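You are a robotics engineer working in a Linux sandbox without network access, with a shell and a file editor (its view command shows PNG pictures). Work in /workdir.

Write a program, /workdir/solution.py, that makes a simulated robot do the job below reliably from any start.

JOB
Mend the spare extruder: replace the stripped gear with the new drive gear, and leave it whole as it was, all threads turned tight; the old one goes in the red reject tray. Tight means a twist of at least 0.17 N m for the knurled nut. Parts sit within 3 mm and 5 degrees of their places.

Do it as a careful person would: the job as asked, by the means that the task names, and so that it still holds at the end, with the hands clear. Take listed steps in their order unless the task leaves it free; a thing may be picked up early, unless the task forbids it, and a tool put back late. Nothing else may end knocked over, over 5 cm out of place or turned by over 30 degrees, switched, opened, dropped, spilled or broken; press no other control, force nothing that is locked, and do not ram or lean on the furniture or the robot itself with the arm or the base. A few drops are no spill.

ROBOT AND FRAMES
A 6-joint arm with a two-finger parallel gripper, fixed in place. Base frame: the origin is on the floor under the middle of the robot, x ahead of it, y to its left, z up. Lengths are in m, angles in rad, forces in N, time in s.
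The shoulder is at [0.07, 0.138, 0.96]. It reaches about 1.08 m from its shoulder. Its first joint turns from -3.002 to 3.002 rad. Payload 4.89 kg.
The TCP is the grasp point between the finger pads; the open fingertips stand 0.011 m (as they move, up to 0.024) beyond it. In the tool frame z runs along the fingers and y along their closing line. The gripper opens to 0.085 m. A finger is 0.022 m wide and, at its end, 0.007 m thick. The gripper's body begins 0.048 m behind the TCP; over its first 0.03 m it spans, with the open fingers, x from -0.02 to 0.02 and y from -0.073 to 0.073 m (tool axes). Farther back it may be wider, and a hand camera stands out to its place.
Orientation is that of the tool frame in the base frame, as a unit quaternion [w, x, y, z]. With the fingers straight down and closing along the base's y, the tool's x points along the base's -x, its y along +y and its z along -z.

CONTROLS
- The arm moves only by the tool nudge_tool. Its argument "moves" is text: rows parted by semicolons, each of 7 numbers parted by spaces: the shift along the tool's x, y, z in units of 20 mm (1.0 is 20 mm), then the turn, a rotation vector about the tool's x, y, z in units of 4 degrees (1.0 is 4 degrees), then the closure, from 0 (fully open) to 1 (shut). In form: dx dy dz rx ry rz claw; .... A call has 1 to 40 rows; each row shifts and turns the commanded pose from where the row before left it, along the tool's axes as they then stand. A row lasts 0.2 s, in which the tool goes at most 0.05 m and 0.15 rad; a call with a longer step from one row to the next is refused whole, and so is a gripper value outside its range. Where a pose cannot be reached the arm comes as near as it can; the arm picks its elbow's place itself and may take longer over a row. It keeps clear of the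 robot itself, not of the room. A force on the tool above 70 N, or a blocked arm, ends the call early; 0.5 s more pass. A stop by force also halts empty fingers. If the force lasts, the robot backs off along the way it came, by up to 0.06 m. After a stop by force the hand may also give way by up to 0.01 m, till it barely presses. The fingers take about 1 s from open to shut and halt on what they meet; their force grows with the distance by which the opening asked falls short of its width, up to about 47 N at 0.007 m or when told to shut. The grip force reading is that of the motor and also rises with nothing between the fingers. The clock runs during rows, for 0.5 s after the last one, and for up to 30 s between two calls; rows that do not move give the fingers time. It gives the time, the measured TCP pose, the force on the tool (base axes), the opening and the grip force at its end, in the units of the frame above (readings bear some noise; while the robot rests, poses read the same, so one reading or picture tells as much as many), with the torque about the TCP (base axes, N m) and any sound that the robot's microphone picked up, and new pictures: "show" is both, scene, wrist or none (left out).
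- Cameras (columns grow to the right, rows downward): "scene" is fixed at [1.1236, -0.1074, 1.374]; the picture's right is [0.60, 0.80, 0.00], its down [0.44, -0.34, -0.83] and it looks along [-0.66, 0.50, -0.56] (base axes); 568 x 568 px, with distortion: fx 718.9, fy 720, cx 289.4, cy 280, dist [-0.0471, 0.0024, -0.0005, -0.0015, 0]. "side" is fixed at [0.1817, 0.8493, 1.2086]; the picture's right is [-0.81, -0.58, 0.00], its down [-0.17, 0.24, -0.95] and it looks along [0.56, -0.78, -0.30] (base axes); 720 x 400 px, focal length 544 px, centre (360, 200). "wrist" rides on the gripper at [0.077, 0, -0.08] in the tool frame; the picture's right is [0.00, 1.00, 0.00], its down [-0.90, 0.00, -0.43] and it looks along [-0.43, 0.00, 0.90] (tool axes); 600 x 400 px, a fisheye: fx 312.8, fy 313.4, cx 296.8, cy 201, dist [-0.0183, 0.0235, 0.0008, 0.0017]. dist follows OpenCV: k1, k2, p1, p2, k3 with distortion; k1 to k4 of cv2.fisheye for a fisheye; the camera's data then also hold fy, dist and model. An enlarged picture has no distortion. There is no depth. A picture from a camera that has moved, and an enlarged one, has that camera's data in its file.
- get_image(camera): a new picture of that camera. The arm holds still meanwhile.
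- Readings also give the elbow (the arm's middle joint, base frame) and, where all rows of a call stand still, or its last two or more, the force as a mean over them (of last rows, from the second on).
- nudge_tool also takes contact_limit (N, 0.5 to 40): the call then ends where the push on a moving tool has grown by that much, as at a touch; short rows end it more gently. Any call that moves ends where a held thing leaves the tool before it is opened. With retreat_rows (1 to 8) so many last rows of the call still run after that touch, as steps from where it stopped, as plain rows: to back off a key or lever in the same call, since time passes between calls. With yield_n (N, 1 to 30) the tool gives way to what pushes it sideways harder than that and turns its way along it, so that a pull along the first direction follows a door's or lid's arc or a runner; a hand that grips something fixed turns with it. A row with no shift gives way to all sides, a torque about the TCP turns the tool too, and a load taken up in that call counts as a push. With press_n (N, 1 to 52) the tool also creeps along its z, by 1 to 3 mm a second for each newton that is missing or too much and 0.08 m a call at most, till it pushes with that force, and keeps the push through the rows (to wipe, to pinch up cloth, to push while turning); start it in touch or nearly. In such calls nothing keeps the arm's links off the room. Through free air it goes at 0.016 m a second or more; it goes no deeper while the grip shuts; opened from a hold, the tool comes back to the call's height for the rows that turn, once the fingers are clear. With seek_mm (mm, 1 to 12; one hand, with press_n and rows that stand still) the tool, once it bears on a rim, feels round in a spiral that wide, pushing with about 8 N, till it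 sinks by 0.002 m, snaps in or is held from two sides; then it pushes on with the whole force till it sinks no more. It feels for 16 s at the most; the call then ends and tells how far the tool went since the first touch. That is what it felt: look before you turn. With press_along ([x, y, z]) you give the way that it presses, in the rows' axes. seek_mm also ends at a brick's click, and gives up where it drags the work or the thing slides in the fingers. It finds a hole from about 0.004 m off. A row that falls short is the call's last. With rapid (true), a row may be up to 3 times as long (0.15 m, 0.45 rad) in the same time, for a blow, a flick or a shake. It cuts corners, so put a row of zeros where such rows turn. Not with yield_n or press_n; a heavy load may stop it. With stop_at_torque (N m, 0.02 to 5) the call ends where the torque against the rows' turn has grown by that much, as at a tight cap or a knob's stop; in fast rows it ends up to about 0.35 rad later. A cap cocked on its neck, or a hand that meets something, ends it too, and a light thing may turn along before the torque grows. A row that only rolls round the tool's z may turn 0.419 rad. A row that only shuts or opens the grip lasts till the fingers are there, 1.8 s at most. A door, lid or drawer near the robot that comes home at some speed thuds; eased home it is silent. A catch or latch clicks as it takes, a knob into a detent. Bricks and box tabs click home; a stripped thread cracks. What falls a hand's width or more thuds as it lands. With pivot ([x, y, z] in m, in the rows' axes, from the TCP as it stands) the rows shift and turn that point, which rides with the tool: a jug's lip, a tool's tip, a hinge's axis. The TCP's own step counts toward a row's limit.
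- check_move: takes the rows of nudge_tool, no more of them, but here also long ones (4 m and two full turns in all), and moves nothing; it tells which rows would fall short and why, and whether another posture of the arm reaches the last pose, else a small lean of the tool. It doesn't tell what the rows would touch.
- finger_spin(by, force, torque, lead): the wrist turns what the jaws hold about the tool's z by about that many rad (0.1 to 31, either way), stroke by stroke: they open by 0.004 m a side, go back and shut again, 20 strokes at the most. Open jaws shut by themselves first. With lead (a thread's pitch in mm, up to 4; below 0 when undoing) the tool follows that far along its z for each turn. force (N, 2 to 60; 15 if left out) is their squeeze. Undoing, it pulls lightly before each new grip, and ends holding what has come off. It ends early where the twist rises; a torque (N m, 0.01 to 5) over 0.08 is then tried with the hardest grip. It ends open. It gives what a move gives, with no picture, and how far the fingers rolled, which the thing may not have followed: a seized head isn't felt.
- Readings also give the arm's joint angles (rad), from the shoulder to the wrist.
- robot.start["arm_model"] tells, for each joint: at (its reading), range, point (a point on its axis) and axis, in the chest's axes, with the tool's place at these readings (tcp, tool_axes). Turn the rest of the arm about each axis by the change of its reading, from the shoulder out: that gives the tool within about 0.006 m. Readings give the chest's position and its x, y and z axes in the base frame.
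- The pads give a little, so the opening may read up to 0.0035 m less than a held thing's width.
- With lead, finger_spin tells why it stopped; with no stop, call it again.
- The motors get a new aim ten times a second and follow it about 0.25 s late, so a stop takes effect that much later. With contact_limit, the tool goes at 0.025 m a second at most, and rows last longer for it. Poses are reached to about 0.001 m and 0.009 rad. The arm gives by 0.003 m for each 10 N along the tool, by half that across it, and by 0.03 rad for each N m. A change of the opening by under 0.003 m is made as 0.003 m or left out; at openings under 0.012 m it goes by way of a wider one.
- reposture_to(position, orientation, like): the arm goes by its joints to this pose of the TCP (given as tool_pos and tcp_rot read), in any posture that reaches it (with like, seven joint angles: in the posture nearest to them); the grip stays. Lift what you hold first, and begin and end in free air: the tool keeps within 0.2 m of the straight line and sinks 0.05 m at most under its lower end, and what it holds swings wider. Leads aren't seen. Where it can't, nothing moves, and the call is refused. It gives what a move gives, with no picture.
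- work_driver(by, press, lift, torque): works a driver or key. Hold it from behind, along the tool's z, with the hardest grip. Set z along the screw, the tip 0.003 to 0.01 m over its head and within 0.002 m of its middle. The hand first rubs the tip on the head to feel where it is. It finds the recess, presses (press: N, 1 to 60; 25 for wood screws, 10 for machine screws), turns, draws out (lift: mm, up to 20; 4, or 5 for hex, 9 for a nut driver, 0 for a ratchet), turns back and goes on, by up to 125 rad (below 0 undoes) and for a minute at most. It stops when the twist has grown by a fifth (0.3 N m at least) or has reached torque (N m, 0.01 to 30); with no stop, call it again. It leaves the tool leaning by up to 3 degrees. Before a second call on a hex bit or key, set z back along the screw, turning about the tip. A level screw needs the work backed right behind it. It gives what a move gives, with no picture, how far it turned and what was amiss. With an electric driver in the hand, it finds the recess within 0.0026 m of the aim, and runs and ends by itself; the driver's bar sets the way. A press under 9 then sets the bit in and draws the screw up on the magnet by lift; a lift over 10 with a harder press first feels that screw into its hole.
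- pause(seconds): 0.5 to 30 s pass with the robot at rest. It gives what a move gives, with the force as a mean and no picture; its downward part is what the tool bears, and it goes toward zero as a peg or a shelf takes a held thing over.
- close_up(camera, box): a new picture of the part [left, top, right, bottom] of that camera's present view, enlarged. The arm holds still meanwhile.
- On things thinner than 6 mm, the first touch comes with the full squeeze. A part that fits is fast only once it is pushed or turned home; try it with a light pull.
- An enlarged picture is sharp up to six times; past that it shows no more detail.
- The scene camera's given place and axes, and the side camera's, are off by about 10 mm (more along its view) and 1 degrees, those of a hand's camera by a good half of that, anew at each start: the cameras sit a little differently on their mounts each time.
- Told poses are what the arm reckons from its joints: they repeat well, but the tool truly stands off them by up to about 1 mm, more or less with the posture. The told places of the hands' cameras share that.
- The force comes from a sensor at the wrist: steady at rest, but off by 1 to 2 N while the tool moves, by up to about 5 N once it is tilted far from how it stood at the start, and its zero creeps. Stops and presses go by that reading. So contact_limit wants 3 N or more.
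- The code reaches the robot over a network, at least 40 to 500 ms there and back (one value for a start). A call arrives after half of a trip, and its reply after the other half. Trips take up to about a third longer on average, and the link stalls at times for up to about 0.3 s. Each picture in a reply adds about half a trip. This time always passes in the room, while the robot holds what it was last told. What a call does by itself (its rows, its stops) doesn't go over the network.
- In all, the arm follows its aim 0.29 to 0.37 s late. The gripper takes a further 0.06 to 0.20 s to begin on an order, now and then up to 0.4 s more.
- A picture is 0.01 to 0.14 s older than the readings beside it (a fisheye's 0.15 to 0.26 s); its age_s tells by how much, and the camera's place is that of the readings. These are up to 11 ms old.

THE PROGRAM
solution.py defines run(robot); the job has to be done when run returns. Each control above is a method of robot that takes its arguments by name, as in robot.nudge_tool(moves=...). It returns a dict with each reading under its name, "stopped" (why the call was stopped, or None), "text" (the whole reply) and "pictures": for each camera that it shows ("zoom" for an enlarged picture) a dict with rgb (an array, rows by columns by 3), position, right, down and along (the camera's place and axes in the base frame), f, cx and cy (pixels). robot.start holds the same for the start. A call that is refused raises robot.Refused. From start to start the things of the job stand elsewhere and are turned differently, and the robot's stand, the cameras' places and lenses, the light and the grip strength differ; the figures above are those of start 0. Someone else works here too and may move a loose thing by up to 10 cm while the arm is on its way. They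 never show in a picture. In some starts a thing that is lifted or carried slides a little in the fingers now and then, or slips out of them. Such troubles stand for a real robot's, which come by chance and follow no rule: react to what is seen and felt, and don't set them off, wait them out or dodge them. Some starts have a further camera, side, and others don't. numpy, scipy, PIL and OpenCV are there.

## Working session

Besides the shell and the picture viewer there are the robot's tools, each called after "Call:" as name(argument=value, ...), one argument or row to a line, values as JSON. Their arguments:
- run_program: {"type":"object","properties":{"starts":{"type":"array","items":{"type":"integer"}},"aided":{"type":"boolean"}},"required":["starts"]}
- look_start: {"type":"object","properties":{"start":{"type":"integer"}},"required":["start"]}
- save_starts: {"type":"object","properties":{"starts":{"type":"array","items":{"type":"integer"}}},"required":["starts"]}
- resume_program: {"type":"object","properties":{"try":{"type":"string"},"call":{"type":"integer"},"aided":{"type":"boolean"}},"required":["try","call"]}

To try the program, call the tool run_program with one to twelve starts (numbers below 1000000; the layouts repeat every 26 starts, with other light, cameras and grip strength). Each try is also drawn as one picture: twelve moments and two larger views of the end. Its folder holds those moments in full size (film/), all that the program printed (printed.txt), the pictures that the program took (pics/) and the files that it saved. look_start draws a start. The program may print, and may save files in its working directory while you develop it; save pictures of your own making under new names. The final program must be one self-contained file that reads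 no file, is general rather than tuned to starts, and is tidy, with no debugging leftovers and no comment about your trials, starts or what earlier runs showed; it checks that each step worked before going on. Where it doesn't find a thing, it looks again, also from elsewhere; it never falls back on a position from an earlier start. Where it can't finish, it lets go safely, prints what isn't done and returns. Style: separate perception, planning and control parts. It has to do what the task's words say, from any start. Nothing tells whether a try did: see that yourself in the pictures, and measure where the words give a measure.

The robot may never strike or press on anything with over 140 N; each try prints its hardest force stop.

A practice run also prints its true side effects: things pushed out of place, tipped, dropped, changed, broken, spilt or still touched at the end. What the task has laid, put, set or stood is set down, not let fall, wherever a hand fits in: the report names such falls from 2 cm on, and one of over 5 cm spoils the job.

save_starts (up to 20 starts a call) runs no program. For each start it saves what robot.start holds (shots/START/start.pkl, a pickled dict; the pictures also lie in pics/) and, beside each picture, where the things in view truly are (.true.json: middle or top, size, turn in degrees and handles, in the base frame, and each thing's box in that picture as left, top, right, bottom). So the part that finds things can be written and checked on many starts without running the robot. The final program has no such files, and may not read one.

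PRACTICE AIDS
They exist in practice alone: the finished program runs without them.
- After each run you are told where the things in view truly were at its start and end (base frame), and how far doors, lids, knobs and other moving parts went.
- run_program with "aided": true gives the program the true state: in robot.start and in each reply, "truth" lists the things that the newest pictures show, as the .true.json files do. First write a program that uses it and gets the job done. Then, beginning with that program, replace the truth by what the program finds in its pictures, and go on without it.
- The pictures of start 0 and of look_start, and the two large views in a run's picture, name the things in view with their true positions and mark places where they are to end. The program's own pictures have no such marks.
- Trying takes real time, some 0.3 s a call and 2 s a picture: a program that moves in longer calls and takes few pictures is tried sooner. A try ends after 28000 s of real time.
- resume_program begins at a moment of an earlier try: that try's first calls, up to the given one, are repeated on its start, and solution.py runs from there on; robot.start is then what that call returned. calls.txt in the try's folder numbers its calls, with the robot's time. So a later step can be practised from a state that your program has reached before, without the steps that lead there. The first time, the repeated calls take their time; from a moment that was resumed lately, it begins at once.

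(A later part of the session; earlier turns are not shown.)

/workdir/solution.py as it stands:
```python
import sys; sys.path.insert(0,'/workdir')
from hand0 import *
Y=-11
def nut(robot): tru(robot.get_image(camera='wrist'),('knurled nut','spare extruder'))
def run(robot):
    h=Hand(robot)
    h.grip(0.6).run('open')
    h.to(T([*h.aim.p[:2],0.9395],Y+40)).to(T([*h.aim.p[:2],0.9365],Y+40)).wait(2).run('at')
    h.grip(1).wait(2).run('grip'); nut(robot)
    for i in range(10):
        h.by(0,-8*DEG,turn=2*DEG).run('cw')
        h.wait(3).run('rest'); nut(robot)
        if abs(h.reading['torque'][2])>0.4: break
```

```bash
        self.assume_closed(self.survey())
        target, views = self.cover.middle, []
        for turn, aside in ((-125, 0), (-45, -0.035), (45, 0.035), (125, 0)):
            station = target + aside * np.cross(UP, outward(target))
            aim = plan_view(station, 0.07, bearing(target) + turn * DEG, self.hand.points, self.room)
            self.travel(aim, FULL_OPENING)
            views.append(self.camera.close(self.frame.middle, 0.105))
        patch = next(filter(None, (spot_extruder(view, self.room.bench.z) for view in views[1:])), None)
        if patch is None:
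            raise Trouble("the extruder is not where it was seen")
        frame, mount = calibrate(views, patch)
        say('  calibrated', np.round(frame.p, 4), '%.2f' % (frame.yaw / DEG), np.round(rotvec(mount.R) / DEG, 2), np.round(mount.p / MM, 2), [round(float(score(FRAME.shape, frame, [v], assembly(frame))), 2) for v in views])  #DEV
        if score(FRAME.shape, frame, views, assembly(frame)) < SEEN:
            raise Trouble("the pictures of the extruder do not agree")
        self.assume_closed(frame)
        rise = self.touch_top(min(self.nuts, key=lambda nut: norm(nut.pose.p)))
        mount = mount.shifted(views[0].told.R.T @ UP * rise)
        frame, self.camera.mount = fit(FRAME.shape, frame.shifted(UP * rise), views, SLIDING, (2, 1.5, 1, 1),
                                       assembly(frame), mount, FREE)
        say('  touched', '%.2f' % (rise / MM), np.round(frame.p, 4), '%.2f' % (frame.yaw / DEG), np.round(rotvec(self.camera.mount.R) / DEG, 2), np.round(self.camera.mount.p / MM, 2))  #DEV
        self.assume_closed(frame)
        self.room.bench.z = frame.p[2]
        for view in self.overview:
            view.remount(self.camera.mount)

    def touch_top(self, nut):
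        """How much higher a nut's top is felt to be than it was seen."""
        aim = Aim(nut.pose.p + UP * (NUT_HEIGHT * MM + finger_reach(0)), self.hand.aim.yaw)
        self.travel(aim.shifted(UP * 0.016), MM / 100)
        if not self.hand.feel(aim.shifted(-UP * 0.016), 4, 1.5 * MM):
            raise Trouble("the nut is not where it was seen")
        rise = self.hand.measured.p[2] - aim.p[2]
        self.hand.by(UP * 0.02).run()
        return rise

    def confirm(self, part):
        """Check from where the hand stands that a part is still in its place, and refine its pose."""
        view = self.camera.close(part.middle, part.shape.radius + 0.008)
        kind, others = self.appearance(part)
        pose, quality = track(kind, part.pose, [view], others)
        say('  confirm', part.name, np.round((pose.p - part.pose.p) / MM, 1), '%.2f' % quality, truth=(part, pose, view, others))  #DEV
        if quality < SEEN or not has_colour(part, pose, view):
            return False
        self.note(part, pose)
        return True

    def leads(self, part):
        """Places where a part may be, the likeliest first, each with a yaw; looks about as needed."""
        if part.pose:
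            yield part.middle, part.pose.yaw
        if part.hint is None:
            yield from sightings(part, self.overview, self.frame.middle, self.room)
        near = self.frame.middle if part.hint is None else part.hint
        for turn in (0, 90):
            self.look_at(near * [1, 1, 0] + UP * self.room.bench.z, 0.2, 0.2, bearing(near) + turn * DEG - 45 * DEG)
            yield from sightings(part, [self.camera.wide()], near, self.room)
        yield from sightings(part, self.look_around(self.frame.pose.p), near, self.room)

    def find(self, part):
        """Measure a part's full pose from two sides, searching for it if need be."""
        kind, others = self.appearance(part)
        radius = part.shape.radius + 0.02
        for point, yaw in self.leads(part):
            distance = 0.05 + 0.4 * part.shape.radius
            views = [self.look_at(point, radius, distance)]
            views.append(self.look_at(point, radius, distance, unlike=self.hand.aim))
            pose, quality = locate(kind, point, yaw, views, others)
            say('  find', part.name, np.round(point, 3), np.round(pose.p, 4), 'tilt %.1f' % (pose.tilt / DEG), '%.2f' % quality, truth=(part, pose, views[1], others))  #DEV
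            taken = any(other is not part and other.shape is part.shape and norm(other.pose.p - pose.p) < 0.01
                        for other in self.room.placed)
            if quality >= SEEN and has_colour(part, pose, views[0]) and not taken:
                self.note(part, pose if kind.jaws else level([*pose.p[:2], self.room.bench.z], pose.yaw))
                self.room.bench.explain(part)
                return
        if part is not self.frame:
            part.pose = None
        raise Trouble(f"the {part.name} was not found")

    def check_hold(self):
        """See how the held part really sits in the fingers."""
        hand, part = self.hand, self.hand.load
        expected = hand.measured.pose @ hand.hold
        view = self.camera.close(expected(part.shape.middle), part.shape.radius + 0.01, of_load=True)
        pose, quality = locate_in_hand(part.kind, expected, view)
        say('  hold', part.name, '%.2f' % quality, truth=(part, pose, view, ()))  #DEV
        if quality >= SEEN:
            hand.hold = view.tool.inv @ pose
        return quality >= SEEN

    # ---- picking and placing

    def hover_over(self, part, plan):
        """Go to where the plan says for a part, till the part is seen to be still in its place."""
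        for _ in range(3):
            if not part.pose:
                self.find(part)
            result = plan()
            if self.confirm(part):
                return result
            self.find(part)
        raise Trouble(f"the {part.name} does not stay where it is seen")

    def take_load(self, part):
        hand = self.hand
        hold = hand.measured.pose.inv @ part.pose
        hand.load, hand.hold, part.pose = part, hold, None

    def pick(self, part):
        def approach():
            grasp, aim = plan_grasp(part, self.room, self.hand.aim.yaw)
            self.travel(backed_off(aim), grasp.opening)
            return grasp

        hand, grasp = self.hand, self.hover_over(part, approach)
        aim = Aim.of(squared(part) @ grasp.hold.inv)
        say('  grasp', part.name, 'w', grasp.width, 'cost %.2f' % grasp.cost, 'lean %.0f' % (norm(aim.lean) / DEG), 'yaw %.0f' % (aim.yaw / DEG))  #DEV
        lift = 0.012 + (part.pin - self.offset(part).p[2] if self.on_pin(part) else 0.004)
        try:
            if hand.feel(aim, 8, 4 * MM):
                raise Trouble(f"the fingers met something at the {part.name}")
            hand.squeeze(grasp.width)
            self.take_load(part)
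            hand.hold = hand.hold.shifted(EY * (grasp.hold.p - hand.hold.p))
            if hand.feel(hand.aim.shifted(UP * lift), 12, 4 * MM):
                self.let_go()
                raise Trouble(f"the {part.name} is stuck")
        finally:
            part.pose = None

    def let_go(self):
        """Open the fingers on a part that has been set down, and draw them back."""
        hand, part = self.hand, self.hand.load
        pose = hand.measured.pose @ hand.hold
        hand.ease().jaws(hand.opening + JAW_PLAY).wait(1).run()
        hand.load = None
        self.note(part, pose)
        hand.to(backed_off(hand.aim), 0.01).wait().run()

    def lay_down(self, part, goals, base=None):
        """Set the held part down on one of the places that `goals(attitude)` offers; gives its height there."""
        hand = self.hand

        def plan(rise):
            _, attitude, fall = best_attitude(part.kind, hand.hold, hand.opening)
            places = [(cost, pose.shifted(UP * fall)) for cost, pose in goals(attitude)]
            return plan_placing(part, hand.hold, places, rise, hand.opening + JAW_PLAY, self.room, hand.aim.yaw), fall

        rise = 0.045 if base else 0.022
        if base:
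            self.hover_over(base, lambda: self.travel(plan(rise)[0].shifted(UP * rise)))
        else:
            self.travel(plan(rise)[0].shifted(UP * rise))
        self.check_hold()
        aim, fall = plan(rise)
        if norm(aim.p[:2] - hand.aim.p[:2]) > 0.005 or aim.angle_to(hand.aim) > 0.1:
            self.travel(aim.shifted(UP * rise))
        if not hand.feel(aim.shifted(UP * 0.004), 5, 3 * MM) and not hand.feel(aim.shifted(-UP * 0.012 * (not fall)), 4):
            return 0.0 if fall else -1.0
        return hand.measured.p[2] - aim.p[2]

    def lay_aside(self, part):
        """Set the held part down on bare bench, as upright as the grip allows."""
        hand, bench = self.hand, self.room.bench
        near = self.frame.pose(part.seat.p)
        for attempt in range(3):
            height = self.lay_down(part, lambda attitude: parking_goals(part, attitude, near, self.room))
            say('  laid', part.name, 'height %.1f' % (height / MM))  #DEV
            if -0.5 < height < 4 * MM or attempt == 2 and height > 0:
                self.let_go()
                if not (part.pose.tilt < 5 * DEG and self.confirm(part)):
                    self.find(part)
                return
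            bench.bare &= ~bench.under((hand.measured.pose @ hand.hold)(part.shape.skin), 0.02)
            hand.by(UP * 0.025).run()
        raise Trouble(f"no level place for the {part.name}")

    def over_seat(self, part, yaw):
        """Bring the held part just over its shaft or studs; gives the tool's aim for the seat."""
        hand, rise = self.hand, part.pin + 0.01

        def plan():
            seat = self.frame.pose @ part.seat
            goals = [(0, seat)] + ([] if part.kind.round else [(1, seat @ level(yaw=np.pi))])
            return plan_placing(part, hand.hold, goals, rise, hand.opening + 7 * MM, self.room, yaw)

        self.hover_over(self.frame, lambda: self.travel(plan().shifted(UP * rise)))
        if not self.check_hold():
            raise Trouble(f"the {part.name} is not seen clearly in the fingers")
        aim = plan()
        self.travel(aim.shifted(UP * rise))
        return aim

    # ---- the steps

    def parked(self, part):
        return part.pose and part.pose.tilt < 5 * DEG and abs(part.pose.p[2] - self.room.bench.z) < 2.5 * MM

    def take_off(self, part):
        for _ in range(5):
            if not part.pose:
                self.find(part)
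            if self.parked(part):
                return
            if part in self.nuts and self.on_pin(part):
                self.unscrew(part)
            else:
                self.pick(part)
            self.lay_aside(part)
        raise Trouble(f"the {part.name} does not stay upright on the bench")

    def in_tray(self, part):
        inside = self.tray.pose.inv(part.middle)
        return np.abs(inside[:2]).max() < 0.035 and inside[2] < 0.02

    def discard(self):
        gear = self.old_gear
        if not gear.pose:
            self.find(gear)
        if not self.in_tray(gear):
            self.pick(gear)
            height = self.lay_down(
                gear, lambda attitude: [(0, resting(gear, attitude, self.tray.pose(UP * TRAY_FLOOR * MM)))], self.tray)
            say('  in tray, height %.1f' % (height / MM))  #DEV
            if not -0.5 < height < 8 * MM:
                raise Trouble("the gear did not come down on the tray's floor")
            self.let_go()
            if not self.confirm(gear):
                self.find(gear)
        if not self.in_tray(gear):
            raise Trouble("the gear is not in the tray")

    def mount(self, part):
        """Slide a part down its shaft or studs. A gear that lands tooth on tooth is turned by a little."""
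        hand = self.hand
        if not part.pose:
            self.find(part)
        if self.seated(part):
            return
        self.pick(part)
        for attempt in range(5):
            if attempt == 0 or gap > part.pin - 6 * MM or not part.kind.round:
                aim = self.over_seat(part, hand.aim.yaw)
            else:
                axis = self.frame.pose.p
                hand.swing(0.4 * TOOTH_PITCH, axis).wait(1).run()
                aim = aim.turned(0.4 * TOOTH_PITCH, axis)
            hand.feel(aim.shifted(-UP * 4 * MM), 10, 2 * MM)
            gap = hand.measured.p[2] - aim.p[2]
            say('  gap %.1f' % (gap / MM))  #DEV
            if gap < 2 * MM:
                break
            meshing = part.kind.round and gap <= part.pin - 6 * MM
            hand.feel(aim.shifted(UP * (gap + 3 * MM if meshing else part.pin + 0.01)), 20, 3 * MM)
        else:
            hand.feel(aim.shifted(UP * (part.pin + 0.01)), 20, 3 * MM)
            raise Trouble(f"the {part.name} does not go home")
        self.let_go()
        self.find(part)
        say('  offset', np.round(self.offset(part).p / MM, 1), '%.1f' % (self.offset(part).tilt / DEG))  #DEV
        if not self.seated(part):
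            raise Trouble(f"the {part.name} is not on its seat")

    # ---- threads

    def grip_nut(self, axis, tips, yaw):
        """Take a new grip on the nut on this axis, with the fingertips this far above the cover.

        The open fingers are turned back higher up, over the blocks on the cover."""
        hand = self.hand
        aim = Aim(axis + UP * (tips + finger_reach(NUT_WIDTH)), yaw)
        clear = axis[2] + 0.0115 + finger_reach(NUT_OPENING) - hand.aim.p[2]
        hand.load = None
        hand.jaws(NUT_OPENING).by(UP * max(clear, 0)).roll(yaw - hand.aim.yaw).to(aim, 0.01)
        hand.squeeze(NUT_WIDTH)

    def stroke(self, axis, angle, turn, **guards):
        """Turn the gripped nut and follow its thread. Gives the axis, corrected by how the hand was drawn round."""
        hand, before = self.hand, self.hand.measured.p
        stopped = hand.by(UP * THREAD_PITCH * angle / (2 * np.pi)).roll(angle, turn).wait().run(**guards)
        if not stopped:
            axis = axis + 0.5 * ((before + hand.measured.p) / 2 - axis) * [1, 1, 0]
        return axis, stopped

    def over_nut(self, nut, low, high):
        """Hover over a nut on its stud; gives its axis at the seat, its height and the yaw for the strokes."""
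        def approach():
            yaw = across_yaw(self.frame.pose, nut.seat, low, high)
            self.travel(nut_aim(self.frame.pose, nut.seat, 0.027, yaw), NUT_OPENING)
            return yaw

        yaw = self.hover_over(nut, approach)
        height = self.offset(nut).p[2]
        return nut.pose.p - UP * height, max(height, 0), yaw

    def unscrew(self, nut):
        """Turn a nut till a light pull lifts it, and take it off the stud."""
        hand = self.hand
        axis, height, yaw = self.over_nut(nut, -165 * DEG, -15 * DEG)
        nut.pose = None
        for _ in range(20):
            self.grip_nut(axis, stroke_tips(height), yaw)
            axis, _ = self.stroke(axis, np.pi, 0.41)
            height = min(height + THREAD_PITCH / 2, THREAD_LENGTH)
            if height > THREAD_LENGTH - 1.2 * MM:
                nut.pose, before = level(axis + UP * height), hand.measured.p[2]
                self.take_load(nut)
                hand.load = None
                hand.by(UP * 2.5 * MM).wait(3).run()
                if hand.measured.p[2] - before > 1.4 * MM:
                    hand.load = nut
                    if not hand.feel(hand.aim.shifted(UP * 0.01), 8, 2 * MM):
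                        return
                    hand.load = None
                hand.by(-UP * 2.5 * MM)
        raise Trouble(f"the {nut.name} does not come off")

    def start_thread(self, nut):
        """Set the nut on its stud and give it the first half turn."""
        hand = self.hand
        self.pick(nut)
        aim = self.over_seat(nut, across_yaw(self.frame.pose, nut.seat, 15 * DEG, 165 * DEG))
        axis = self.frame.pose(nut.seat.p)
        hand.feel(aim.shifted(UP * (THREAD_LENGTH - 4 * MM)), 4)
        height = hand.measured.p[2] - aim.p[2]
        say('  nut met the stud at %.1f' % (height / MM))  #DEV
        if not THREAD_LENGTH - 2.5 * MM < height < nut.pin + 1.5 * MM:
            raise Trouble(f"the {nut.name} missed its stud")
        room_to_turn = min(np.pi, ROLL_RANGE + hand.aim.yaw - bearing(axis) - 0.35 * norm(aim.lean))
        hand.by(-UP * 1.5 * MM).swing(-room_to_turn, axis).wait().run(stop_at_torque=0.1)
        return axis, THREAD_LENGTH - THREAD_PITCH / 2

    def run_down(self, nut, axis, height):
        """Turn the nut on till it meets the cover."""
        yaw = across_yaw(self.frame.pose, nut.seat, 15 * DEG, 165 * DEG)
        for count in range(19):
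            self.grip_nut(axis, stroke_tips(height), yaw)
            if count < 3:
                self.hand.by(-UP * MM)
            axis, stopped = self.stroke(axis, -np.pi, 0.3, stop_at_torque=0.08)
            height = max(height - THREAD_PITCH / 2, 0)
            if stopped:
                say('  met the cover after', count + 1)  #DEV
                return axis
        raise Trouble(f"the {nut.name} does not take the thread")

    def tighten(self, nut, axis):
        """Twist the nut in short pushes till the wrist reads it tight."""
        hand = self.hand
        yaw = across_yaw(self.frame.pose, nut.seat, -110 * DEG, 110 * DEG) + 35 * DEG
        for turn in (2, 2, 4, 8, 12):
            self.grip_nut(axis, 3.3 * MM, yaw)
            twists_read = []
            for _ in range(8):
                hand.roll(-max(8, turn) * DEG, turn * DEG).run()
                twists_read.append(hand.reading["torque"][2])
                if len(twists_read) >= 3 and np.mean(twists_read[-3:]) >= TIGHT + 0.03:
                    break
            say('  twists', twists_read, hand.reading['finger_force'])  #DEV
            if np.mean(twists_read[-3:]) >= TIGHT:
                return
        raise Trouble(f"the {nut.name} does not get tight")

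    def fasten(self, nut):
        if not nut.pose:
            self.find(nut)
        if self.on_pin(nut):
            axis, height, _ = self.over_nut(nut, 15 * DEG, 165 * DEG)
            nut.pose = None
        else:
            axis, height = self.start_thread(nut)
        nut.hint = axis
        axis = self.run_down(nut, axis, height)
        self.tighten(nut, axis)
        self.hand.jaws(NUT_OPENING).by(UP * 0.03, 0.01).run()
        nut.pose = self.frame.pose @ nut.seat
        self.find(nut)
        say('  offset', np.round(self.offset(nut).p / MM, 1), '%.1f' % (self.offset(nut).tilt / DEG))  #DEV
        if self.on_pin(nut) and not self.seated(nut):
            self.unscrew(nut)
        if not self.seated(nut):
            raise Trouble(f"the {nut.name} did not come down on the cover")

    # ---- reach

    def slide(self, shift):
        """Slide the closed extruder over the bench by its cover."""
        hand = self.hand

        def approach():
            aim = plan_handle(self.frame.pose, shift, self.room, hand.aim.yaw)
            self.travel(backed_off(aim), 0.042)
            return self.frame.pose.inv @ aim.pose

        aim = self.hover_over(self.frame, approach)
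        aim = Aim.of(self.frame.pose @ aim)
        if hand.feel(aim, 8, 4 * MM):
            raise Trouble("the fingers met something at the cover")
        hand.squeeze(28 * MM)
        hand.feel(aim.shifted(shift + 2 * MM * unit(shift)), 25, 5 * MM)
        moved = (hand.measured.p - aim.p) * [1, 1, 0]
        hand.by((hand.measured.p - hand.aim.p) * [1, 1, 0]).jaws(0.042).by(UP * HOVER, 0.01).wait().run()
        self.slid += moved
        self.note(self.frame, self.frame.pose.shifted(moved))
        if not self.confirm(self.frame):
            self.find(self.frame)

    def bring_near(self):
        for _ in range(3):
            shift = plan_slide(self.frame, [nut.seat for nut in self.nuts], self.riders, self.room)
            say('  slide', shift)  #DEV
            if shift is None:
                return
            self.slide(shift)
        raise Trouble("the extruder does not slide")

    def put_back(self):
        if norm(self.slid) > 0.01:
            self.slide(-self.slid)
        if norm(self.slid) > 0.01:
            raise Trouble("the extruder does not slide back")


def run(robot):
    robot = Logged(robot)  #DEV
    Job(robot).run()
E
cat >> src/d_planning.py <<'E'


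def plan_handle(frame, shift, room, yaw):
    """Where to hold the closed extruder by its cover for a slide."""
    height = (COVER_SEAT - 4) * MM + finger_reach(28 * MM)
    options = []
    for x, side, lean in itertools.product((0, 0.015, -0.015, 0.03, -0.03), (0, np.pi), (0, 10 * DEG)):
        aim = Aim.of(Aim(frame([x, 0, height]), frame.yaw + side, np.cross(-UP, outward(frame.p)) * lean).pose)
        options.append((3 * abs(x) + 2 * lean + 0.02 * abs(aim.yaw - yaw), aim))

    def risk(aim):
        stations = (aim, backed_off(aim), backed_off(aim).shifted(shift))
        return sum(room.risk(station, hand_points(0.042), 2 * MM) for station in stations)

    return cheapest(options, risk, "take hold of the extruder")


def stroke_tips(height):
    """How far above the cover the fingertips go for a nut at this height: deep, yet passing the cover's blocks."""
    return max(height + 1.5 * MM, 6.3 * MM)
E
cat >> src/c_perception.py <<'E'
E
python3 - <<'E'
s=open('/workdir/src/c_perception.py').read()
s=s.replace('''    def _view(self, picture):
        view = View(picture, self.mount, self.hand.measured.pose, self.hand.opening)
        if self.hand.load:''','''    def _view(self, picture, of_load=False):
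        view = View(picture, self.mount, self.hand.measured.pose, self.hand.opening)
        if self.hand.load and not of_load:''').replace("def close(self, point, radius):","def close(self, point, radius, of_load=False):").replace('''["pictures"]["zoom"])''','''["pictures"]["zoom"], of_load)''')
s=s.replace('''class Camera:''','''def sightings(part, views, near, room):
    """Points, each with a yaw, at which wide views show something like the part; the nearest first."""
    size = np.ptp(part.shape.skin[:, 0]) if part.kind is not FRAME else 0.144
    found = []
    for view in views:
        mask = view.mask(part.colour) if part.colour else (~room.bench.wood_mask(view)).astype(np.uint8)
        for patch in patches(view, mask, room.bench.z + part.shape.middle[2]):
            if 0.6 * size < patch.length < 1.7 * size:
                found.append((norm(patch.centre - near) + 3 * abs(patch.length - size), patch))
    places = []
    for _, patch in sorted(found, key=lambda entry: entry[0]):
        if all(norm(patch.centre - point) > 0.025 for point, _ in places):
            places.append((patch.centre, patch.yaw))
    return places[:3]


class Camera:''')
open('/workdir/src/c_perception.py','w').write(s)
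E
cat > src/z_dev.py <<'E'


import pickle as _pickle, os as _os
_LOG = {'robot': None, 'views': [], 'truth': None, 'n': 0, 'calls': 0}
NAMES = {'extruder': 'spare extruder', 'reject tray': 'red reject tray', 'first knurled nut': 'knurled nut', 'second knurled nut': 'knurled nut'}
class Logged:
    def __init__(s, robot):
        s._r = robot; s.start = robot.start; s.Refused = robot.Refused; s.last = robot.start; _LOG['robot'] = s
    def __getattr__(s, name):
        def call(**k):
            o = getattr(s._r, name)(**k); _LOG['calls'] += 1
            if 'tool_pos' in o: s.last = o
            for l in o['text'].split('\n'):
                if 'heard' in l: say('  HEARD', [x for x in l.split('|') if 'heard' in x])
            if o.get('pictures'):
                _LOG['truth'] = o.get('truth')
                for cam, p in o['pictures'].items():
                    _LOG['views'].append(dict(call=_LOG['calls'], cam=cam, pic={a: b for a, b in p.items() if a != 'rgb'}, tool={a: s.last[a] for a in ('tool_pos', 'tcp_rot', 'gripper_width')}, truth=o.get('truth')))
                _pickle.dump(_LOG['views'], open('views.pkl', 'wb'))
            return o
        return call
def say(*a, low=0, truth=None):
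    r = _LOG['robot']; extra = ''
    if truth:
        part, pose, view, others = truth
        T = [t for t in _LOG['truth'] or [] if t['name'] == NAMES.get(part.name, part.name)]
        c = pose(part.shape.middle)
        if T:
            t = min(T, key=lambda t: norm(np.array(t.get('centre', t.get('top'))) - c))
            extra = 'true-seen %s tilt %s yaw %s' % (np.round((np.array(t.get('centre', t.get('top'))) - c) / MM, 1), t.get('tilt'), t.get('yaw'))
        im = np.ascontiguousarray(view.rgb).copy(); X, Tn = view.visible(part.shape, pose, others)
        if len(X) > 3:
            N, res, w = view.edges_near(X, Tn, 0.8 * MM)
            for u, rr, gg in zip(view.project(X), res, w): cv2.circle(im, tuple(int(k) for k in np.round(u * 16)), 20, (0, 255, 0) if abs(rr) < 0.3 * MM and gg > 0.4 else (255, 0, 255), -1, cv2.LINE_AA, 4)
        cv2.putText(im, '%d %s %s' % (_LOG['calls'], a[0].strip(), a[-1]), (5, 22), 0, 0.7, (0, 0, 255), 2)
        cv2.imwrite('fit%03d.jpg' % _LOG['calls'], im[..., ::-1])
    print('[%d %s]' % (_LOG['calls'], r.last['time_s'] if r else ''), *a, extra, flush=True)
E
cat > build.py <<'E'
import sys,re
dev='final' not in sys.argv
s=''.join(open(f'/workdir/src/{n}.py').read() for n in('a_geometry','c_perception','d_planning','e_control','f_job'))
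if dev:
    s+=open('/workdir/src/z_dev.py').read()
    for a in sys.argv[1:]:
        if a.endswith('.py'): s+='\n'+open(a).read()
else: s=''.join(l for l in s.splitlines(True) if not l.rstrip().endswith('#DEV'))
out='/workdir/lib.py' if 'lib' in sys.argv else '/workdir/solution.py'
open(out,'w').write(s); compile(s,out,'exec'); print(out,len(s.splitlines()),'lines')
E
python3 build.py lib && cat > t7.py <<'E'
from lib import *
import time,pickle
for k in (NUT,GEAR,COVER):
    t=time.time(); g=grasps(k); print(len(g),time.time()-t)
    for x in sorted(g,key=lambda x:x.cost)[:1]: print(x.cost,x.width,np.round(x.hold.p/MM,1),np.round(x.hold.R,2).tolist())
for i in range(26):
    d=pickle.load(open(f'shots/{i}/start.pkl','rb'))
    print(i,[(n,np.round(p.centre[:2],3).tolist() if p else None) for n,p in ((n,spot_extruder(View(p,level()),0.8)) for n,p in d['pictures'].items())])
E
python3 t7.py
```

```text
/workdir/lib.py 1892 lines
14304 0.32460570335388184
0.0 0.024 [ 0.   0.  26.3] [[-1.0, 0.0, 0.0], [0.0, 1.0, 0.0], [0.0, 0.0, -1.0]]
18528 0.48607897758483887
0.0 0.018000000000000002 [ 0.   0.  35.6] [[-1.0, 0.0, 0.0], [0.0, 1.0, 0.0], [0.0, 0.0, -1.0]]
3066 0.6873040199279785
0.0 0.028 [ 0.   0.  24.8] [[-1.0, 0.0, 0.0], [0.0, 1.0, 0.0], [0.0, 0.0, -1.0]]
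0 [('scene', [0.748, 0.256]), ('wrist', [0.799, 0.229]), ('side', [0.817, 0.22])]
1 [('scene', [0.805, 0.26]), ('wrist', [0.812, 0.258]), ('side', [0.802, 0.248])]
2 [('scene', [0.837, 0.253]), ('wrist', [0.831, 0.207]), ('side', [0.823, 0.179])]
3 [('scene', [0.888, 0.177]), ('wrist', None), ('side', [0.896, 0.164])]
4 [('scene', [0.801, 0.311]), ('wrist', [0.808, 0.297]), ('side', [0.783, 0.363])]
5 [('scene', [0.748, 0.208]), ('wrist', [0.812, 0.198]), ('side', [0.854, 0.09])]
6 [('scene', [0.741, 0.412]), ('wrist', [0.767, 0.409]), ('side', [0.765, 0.402])]
7 [('scene', [0.908, 0.095]), ('wrist', [0.942, 0.11]), ('side', [0.933, 0.089])]
8 [('scene', [0.831, 0.267]), ('wrist', [0.867, 0.275]), ('side', [0.843, 0.302])]
9 [('scene', [0.762, 0.241]), ('wrist', [0.753, 0.215]), ('side', [0.715, 0.208])]
10 [('scene', [0.908, 0.302]), ('wrist', [0.904, 0.31]), ('side', [0.879, 0.328])]
11 [('scene', [0.824, 0.177]), ('wrist', [0.869, 0.175]), ('side', [0.863, 0.22])]
12 [('scene', [0.934, 0.149]), ('wrist', None), ('side', [0.892, 0.136])]
13 [('scene', [0.817, 0.175]), ('wrist', [0.801, 0.16]), ('side', None)]
14 [('scene', [0.889, 0.161]), ('wrist', [0.917, 0.13]), ('side', [0.869, 0.131])]
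15 [('scene', [0.894, 0.253]), ('wrist', [0.853, 0.219]), ('side', [0.874, 0.221])]
16 [('scene', [0.859, 0.294]), ('wrist', [0.857, 0.283]), ('side', [0.88, 0.34])]
17 [('scene', [0.827, 0.151]), ('wrist', [0.841, 0.136]), ('side', [0.819, 0.135])]
18 [('scene', [0.753, 0.266]), ('wrist', [0.724, 0.25]), ('side', [0.738, 0.278])]
19 [('scene', [0.939, 0.155]), ('wrist', None), ('side', [0.936, 0.155])]
20 [('scene', [0.774, 0.258]), ('wrist', [0.809, 0.209]), ('side', [0.789, 0.272])]
21 [('scene', [0.741, 0.289]), ('wrist', [0.756, 0.271]), ('side', None)]
22 [('scene', [0.739, 0.338]), ('wrist', [0.761, 0.329]), ('side', None)]
23 [('scene', [0.797, 0.337]), ('wrist', [0.819, 0.315]), ('side', [0.831, 0.278])]
24 [('scene', [0.926, 0.233]), ('wrist', None), ('side', [0.96, 0.169])]
25 [('scene', [0.74, 0.465]), ('wrist', [0.747, 0.474]), ('side', [0.779, 0.44])]
```

```bash
cd /workdir && wc -l src/*.py build.py && cat build.py && cat src/a_geometry.py
```

```text
  286 src/a_geometry.py
  439 src/c_perception.py
  390 src/d_planning.py
  125 src/e_control.py
  615 src/f_job.py
   37 src/z_dev.py
   10 build.py
 1902 total
import sys,re
dev='final' not in sys.argv
s=''.join(open(f'/workdir/src/{n}.py').read() for n in('a_geometry','c_perception','d_planning','e_control','f_job'))
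if dev:
    s+=open('/workdir/src/z_dev.py').read()
    for a in sys.argv[1:]:
        if a.endswith('.py'): s+='\n'+open(a).read()
else: s=''.join(l for l in s.splitlines(True) if not l.rstrip().endswith('#DEV'))
out='/workdir/lib.py' if 'lib' in sys.argv else '/workdir/solution.py'
open(out,'w').write(s); compile(s,out,'exec'); print(out,len(s.splitlines()),'lines')
"""Mend the spare extruder: swap its stripped gear for the new one and close it up again.

The file has five parts: geometry (poses and the parts' shapes), perception (pictures to poses),
planning (grasps, places and paths), control (guarded motions) and the job itself.
Lengths are in metres, except in the shape definitions, which are in millimetres.
"""
import copy
import functools
import itertools
import re
from dataclasses import dataclass, field, replace

import cv2
import numpy as np
from scipy import ndimage
from scipy.spatial.transform import Rotation

MM = 1e-3
DEG = np.pi / 180
EX, EY, UP = np.eye(3)


class Trouble(Exception):
    """A step did not work."""


class Dropped(Trouble):
    """The held part left the fingers."""


# ======================================================================================
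# Geometry
# ======================================================================================

def rot(vector):
    return Rotation.from_rotvec(np.array(vector, float)).as_matrix()


def rotvec(matrix):
    return Rotation.from_matrix(matrix).as_rotvec()


def norm(vectors):
    return np.linalg.norm(vectors, axis=-1)


def unit(vectors):
    return vectors / np.maximum(norm(vectors), 1e-12)[..., None]


def heading(angle):
    return np.array([np.cos(angle), np.sin(angle), 0.0])


def wrap(angle, period=2 * np.pi):
    return (angle + period / 2) % period - period / 2


def grid(*axes):
    return np.stack(np.meshgrid(*axes, indexing="ij"), -1).reshape(-1, len(axes))


@dataclass(frozen=True, eq=False)
class Pose:
    """A rigid transform; calling it maps points."""
    R: np.ndarray
    p: np.ndarray

    def __matmul__(self, other):
        return Pose(self.R @ other.R, self.R @ other.p + self.p)

    def __call__(self, points):
        return np.asarray(points) @ self.R.T + self.p

    def shifted(self, shift):
        return Pose(self.R, self.p + shift)

    @property
    def inv(self):
        return Pose(self.R.T, -self.R.T @ self.p)

    @property
    def yaw(self):
        return np.arctan2(self.R[1, 0], self.R[0, 0])

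    @property
    def tilt(self):
        return np.arccos(np.clip(self.R[2, 2], -1, 1))


def level(position=(0, 0, 0), yaw=0.0):
    return Pose(rot(UP * yaw), np.array(position, float))


def circle(radius, x=0.0, y=0.0, lobes=0, depth=0.0):
    count = 6 * lobes or int(np.clip(radius * 4, 16, 60))
    angle = np.arange(count) * 2 * np.pi / count
    radius = radius - depth * (1 - np.cos(lobes * angle)) / 2
    return np.c_[x + radius * np.cos(angle), y + radius * np.sin(angle)]


def oblong(length, width, x=0.0, y=0.0):
    return np.array([[1, 1], [-1, 1], [-1, -1], [1, -1]]) * [length / 2, width / 2] + [x, y]


def side_normals(outline):
    along = np.roll(outline, -1, 0) - outline
    return unit(np.c_[along[:, 1], -along[:, 0], np.zeros(len(along))])


class Shape:
    """A rigid thing as edge samples to match with pictures, and convex solids that hide or collide."""

    def __init__(self, spacing=2.5):
        self.spacing = spacing
        self.edges = np.zeros((0, 4, 3))        # point, tangent and the two faces' normals
        self.outline_only = np.zeros(0, bool)   # a seam of a round wall shows only as its silhouette
        self.solids = []
        self.skin = np.zeros((0, 3))            # points along the solids' edges

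    def _edge(self, start, end, normal1, normal2, outline_only=False):
        count = max(1, round(norm(end - start) / self.spacing))
        rows = [[(start + t * (end - start)) * MM, unit(end - start), normal1, normal2]
                for t in (np.arange(count) + 0.5) / count]
        self.edges = np.concatenate([self.edges, rows])
        self.outline_only = np.r_[self.outline_only, [outline_only] * count]

    def rim(self, outline, z, facing=1, wall=False):
        """The edge of a flat face that looks up (facing 1) or down (-1)."""
        for a, b, normal in zip(outline, np.roll(outline, -1, 0), side_normals(outline)):
            self._edge(np.r_[a, z], np.r_[b, z], UP * facing, normal if wall else UP * facing)
        return self

    def solid(self, outline, bottom, top):
        outline = outline[::max(1, len(outline) // 12)]
        normals = side_normals(outline)
        offsets = np.r_[(normals[:, :2] * outline).sum(1), top, -bottom]
        self.solids.append((np.vstack([normals, UP, -UP]), offsets * MM))
        ring = np.vstack([np.linspace(a, b, int(norm(b - a) / 12) + 1, endpoint=False)
                          for a, b in zip(outline, np.roll(outline, -1, 0))])
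        for z in np.linspace(bottom, top, int((top - bottom) / 20) + 2):
            self.skin = np.vstack([self.skin, np.c_[ring, np.full(len(ring), z)] * MM])
        return self

    def prism(self, outline, bottom, top, foot=True):
        self.rim(outline, top, wall=True)
        if foot:
            self.rim(outline, bottom, -1, wall=True)
        normals = side_normals(outline)
        for corner, left, right in zip(outline, normals, np.roll(normals, 1, 0)):
            self._edge(np.r_[corner, bottom], np.r_[corner, top], left, right, len(outline) > 4)
        return self.solid(outline, bottom, top)

    def carrying(self, riders):
        """A copy that also has the solids of the (shape, pose) riders."""
        whole = copy.copy(self)
        whole.solids = self.solids + [(normals @ pose.R.T, offsets + normals @ pose.R.T @ pose.p)
                                      for shape, pose in riders for normals, offsets in shape.solids]
        return whole

    def middle(self):
        return (self.skin.min(0) + self.skin.max(0)) / 2

    def radius(self):
        return norm(self.skin - self.middle).max()

    def hides(self, points, eye):
        """Which points cannot be seen from the eye (all in this shape's frame)."""
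        hidden = np.zeros(len(points), bool)
        for normals, offsets in self.solids:
            gap, rate = offsets - 0.5 * MM - points @ normals.T, (eye - points) @ normals.T
            crossing = gap / np.where(np.abs(rate) < 1e-12, 1e-12, rate)
            enter = np.where(rate <= -1e-12, crossing, 0).max(1, initial=0)
            leave = np.where(rate > -1e-12, crossing, 1).min(1, initial=1)
            hidden |= enter < leave
        return hidden

    def depth(self, points):
        """How deep each point lies inside; negative outside."""
        return np.max([(offsets - points @ normals.T).min(-1) for normals, offsets in self.solids], 0)


# The assembly's frame has its origin on the bench under the shaft, with x along the studs (mm).
GEAR_SEAT, COVER_SEAT, NUT_SEAT, NUT_HEIGHT = 60, 82, 89, 14
SHAFT_TIP, STUD_TIP, STUD_X = 87.3, 97.2, 60
TRAY_FLOOR = 4
THREAD_PITCH = 1 * MM
TOOTH_PITCH = 2 * np.pi / 26


def frame_shape():
    """The extruder without its loose parts; hot end and pinion are allowed for on either side."""
    shape = Shape(4).prism(oblong(170, 110), 0, 9.8).prism(oblong(143.8, 61.7), 51.5, 57)
    shape.solid(oblong(130, 46), 10, 51.5).solid(oblong(24, 136), 24, 48)
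    shape.rim(circle(6.95), GEAR_SEAT).rim(circle(2.85), SHAFT_TIP).solid(circle(4), 57, SHAFT_TIP - 1)
    for side in (1, -1):
        shape.prism(circle(7, side * STUD_X), 57, COVER_SEAT, foot=False)
        shape.rim(circle(2, side * STUD_X), STUD_TIP).solid(circle(3, side * STUD_X), COVER_SEAT, STUD_TIP - 1)
        shape.solid(circle(8.5, side * 36), 57, 77)
    return shape


def cover_shape():
    shape = Shape(3).prism(oblong(144.1, 28), 0.2, 6.9)
    for x, radius in ((-STUD_X, 3.3), (0, 4.5), (STUD_X, 3.3)):
        shape.rim(circle(radius, x), 7).rim(circle(radius, x), 0, -1)
    for x in (-25, 25):
        shape.prism(oblong(25.4, 15.6, x), 7, 16.5, foot=False)
    return shape


def nut_shape():
    knurl = circle(11.9, lobes=12, depth=0.78)
    shape = Shape(2).rim(knurl, NUT_HEIGHT, wall=True).rim(knurl, 4, -1, wall=True)
    shape.rim(circle(4.15), NUT_HEIGHT).rim(circle(4.15), 0, -1).rim(circle(7), 0, -1, wall=True)
    return shape.solid(circle(11.5), 4, NUT_HEIGHT).solid(circle(7), 0, 4)


def gear_shape():
    shape = Shape(2.5).prism(circle(9), 10, 20.6, foot=False).rim(circle(4.35), 20.6).rim(circle(4.35), 0, -1)
    for z, facing in ((10, 1), (0, -1)):
        shape.rim(circle(23.8), z, facing)
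        for angle in np.arange(6) * 60 * DEG:
            shape.rim(circle(4.15, *16 * heading(angle)[:2]), z, facing)
    return shape.solid(circle(23.8), 0, 10).solid(circle(27.7), 0.5, 7)


def tray_shape():
    shape = Shape(4).rim(oblong(119.4, 109.6), 24).rim(oblong(114.5, 104.2), 24)
    shape.solid(oblong(119, 109), 0, TRAY_FLOOR)
    for side in (1, -1):
        shape.solid(oblong(3, 109, side * 58.5), 0, 23.5).solid(oblong(119, 3, 0, side * 53.5), 0, 23.5)
    return shape


@dataclass(frozen=True)
class Jaw:
    """A way to pinch a part (mm, in its frame): where, along which axis, and how far up the pads."""
    point: tuple
    axis: tuple
    width: float
    depth: float


@dataclass(frozen=True, eq=False)
class Kind:
    shape: Shape
    symmetry: float         # the turn about its z after which it looks the same
    rolls: tuple = (0,)     # the tilts, in degrees, at which it can come to rest
    jaws: tuple = ()
    scrap: bool = False     # may end either way up

    @property
    def round(self):
        return self.symmetry < np.pi


FRAME = Kind(frame_shape(), np.pi)
TRAY = Kind(tray_shape(), np.pi)
NUT = Kind(nut_shape(), 30 * DEG, (0, 180, 90, 35), (Jaw((0, 0, 9), (0, 1, 0), 24, 7),))
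GEAR = Kind(gear_shape(), 60 * DEG, (0, 18, 180, 150, 90, 40),
            (Jaw((0, 0, 15.5), (0, 1, 0), 18, 4.5), Jaw((0, 0, 5), (0, 1, 0), 55, 4)))
COVER = Kind(cover_shape(), np.pi, (0, 180, 90, 121, 30),
             (*(Jaw((x, 0, 3.5), (0, 1, 0), 28, 2.6) for x in (0, 25, -25)),
              *(Jaw((x, 0, 8.5), (0, 0, 1), 17, 2) for x in (25, -25))))


@dataclass(eq=False)
class Part:
    name: str
    kind: Kind
    colour: str = None      # none for bare metal
    seat: Pose = None       # its place on the extruder's frame
    pin: float = 0.0        # how far above the seat the shaft or stud that takes it ends
    pose: Pose = None       # none while it is held or lost
    hint: np.ndarray = None     # where to begin a search

    @property
    def shape(self):
        return self.kind.shape

    @property
    def middle(self):
        return self.pose(self.shape.middle)
```

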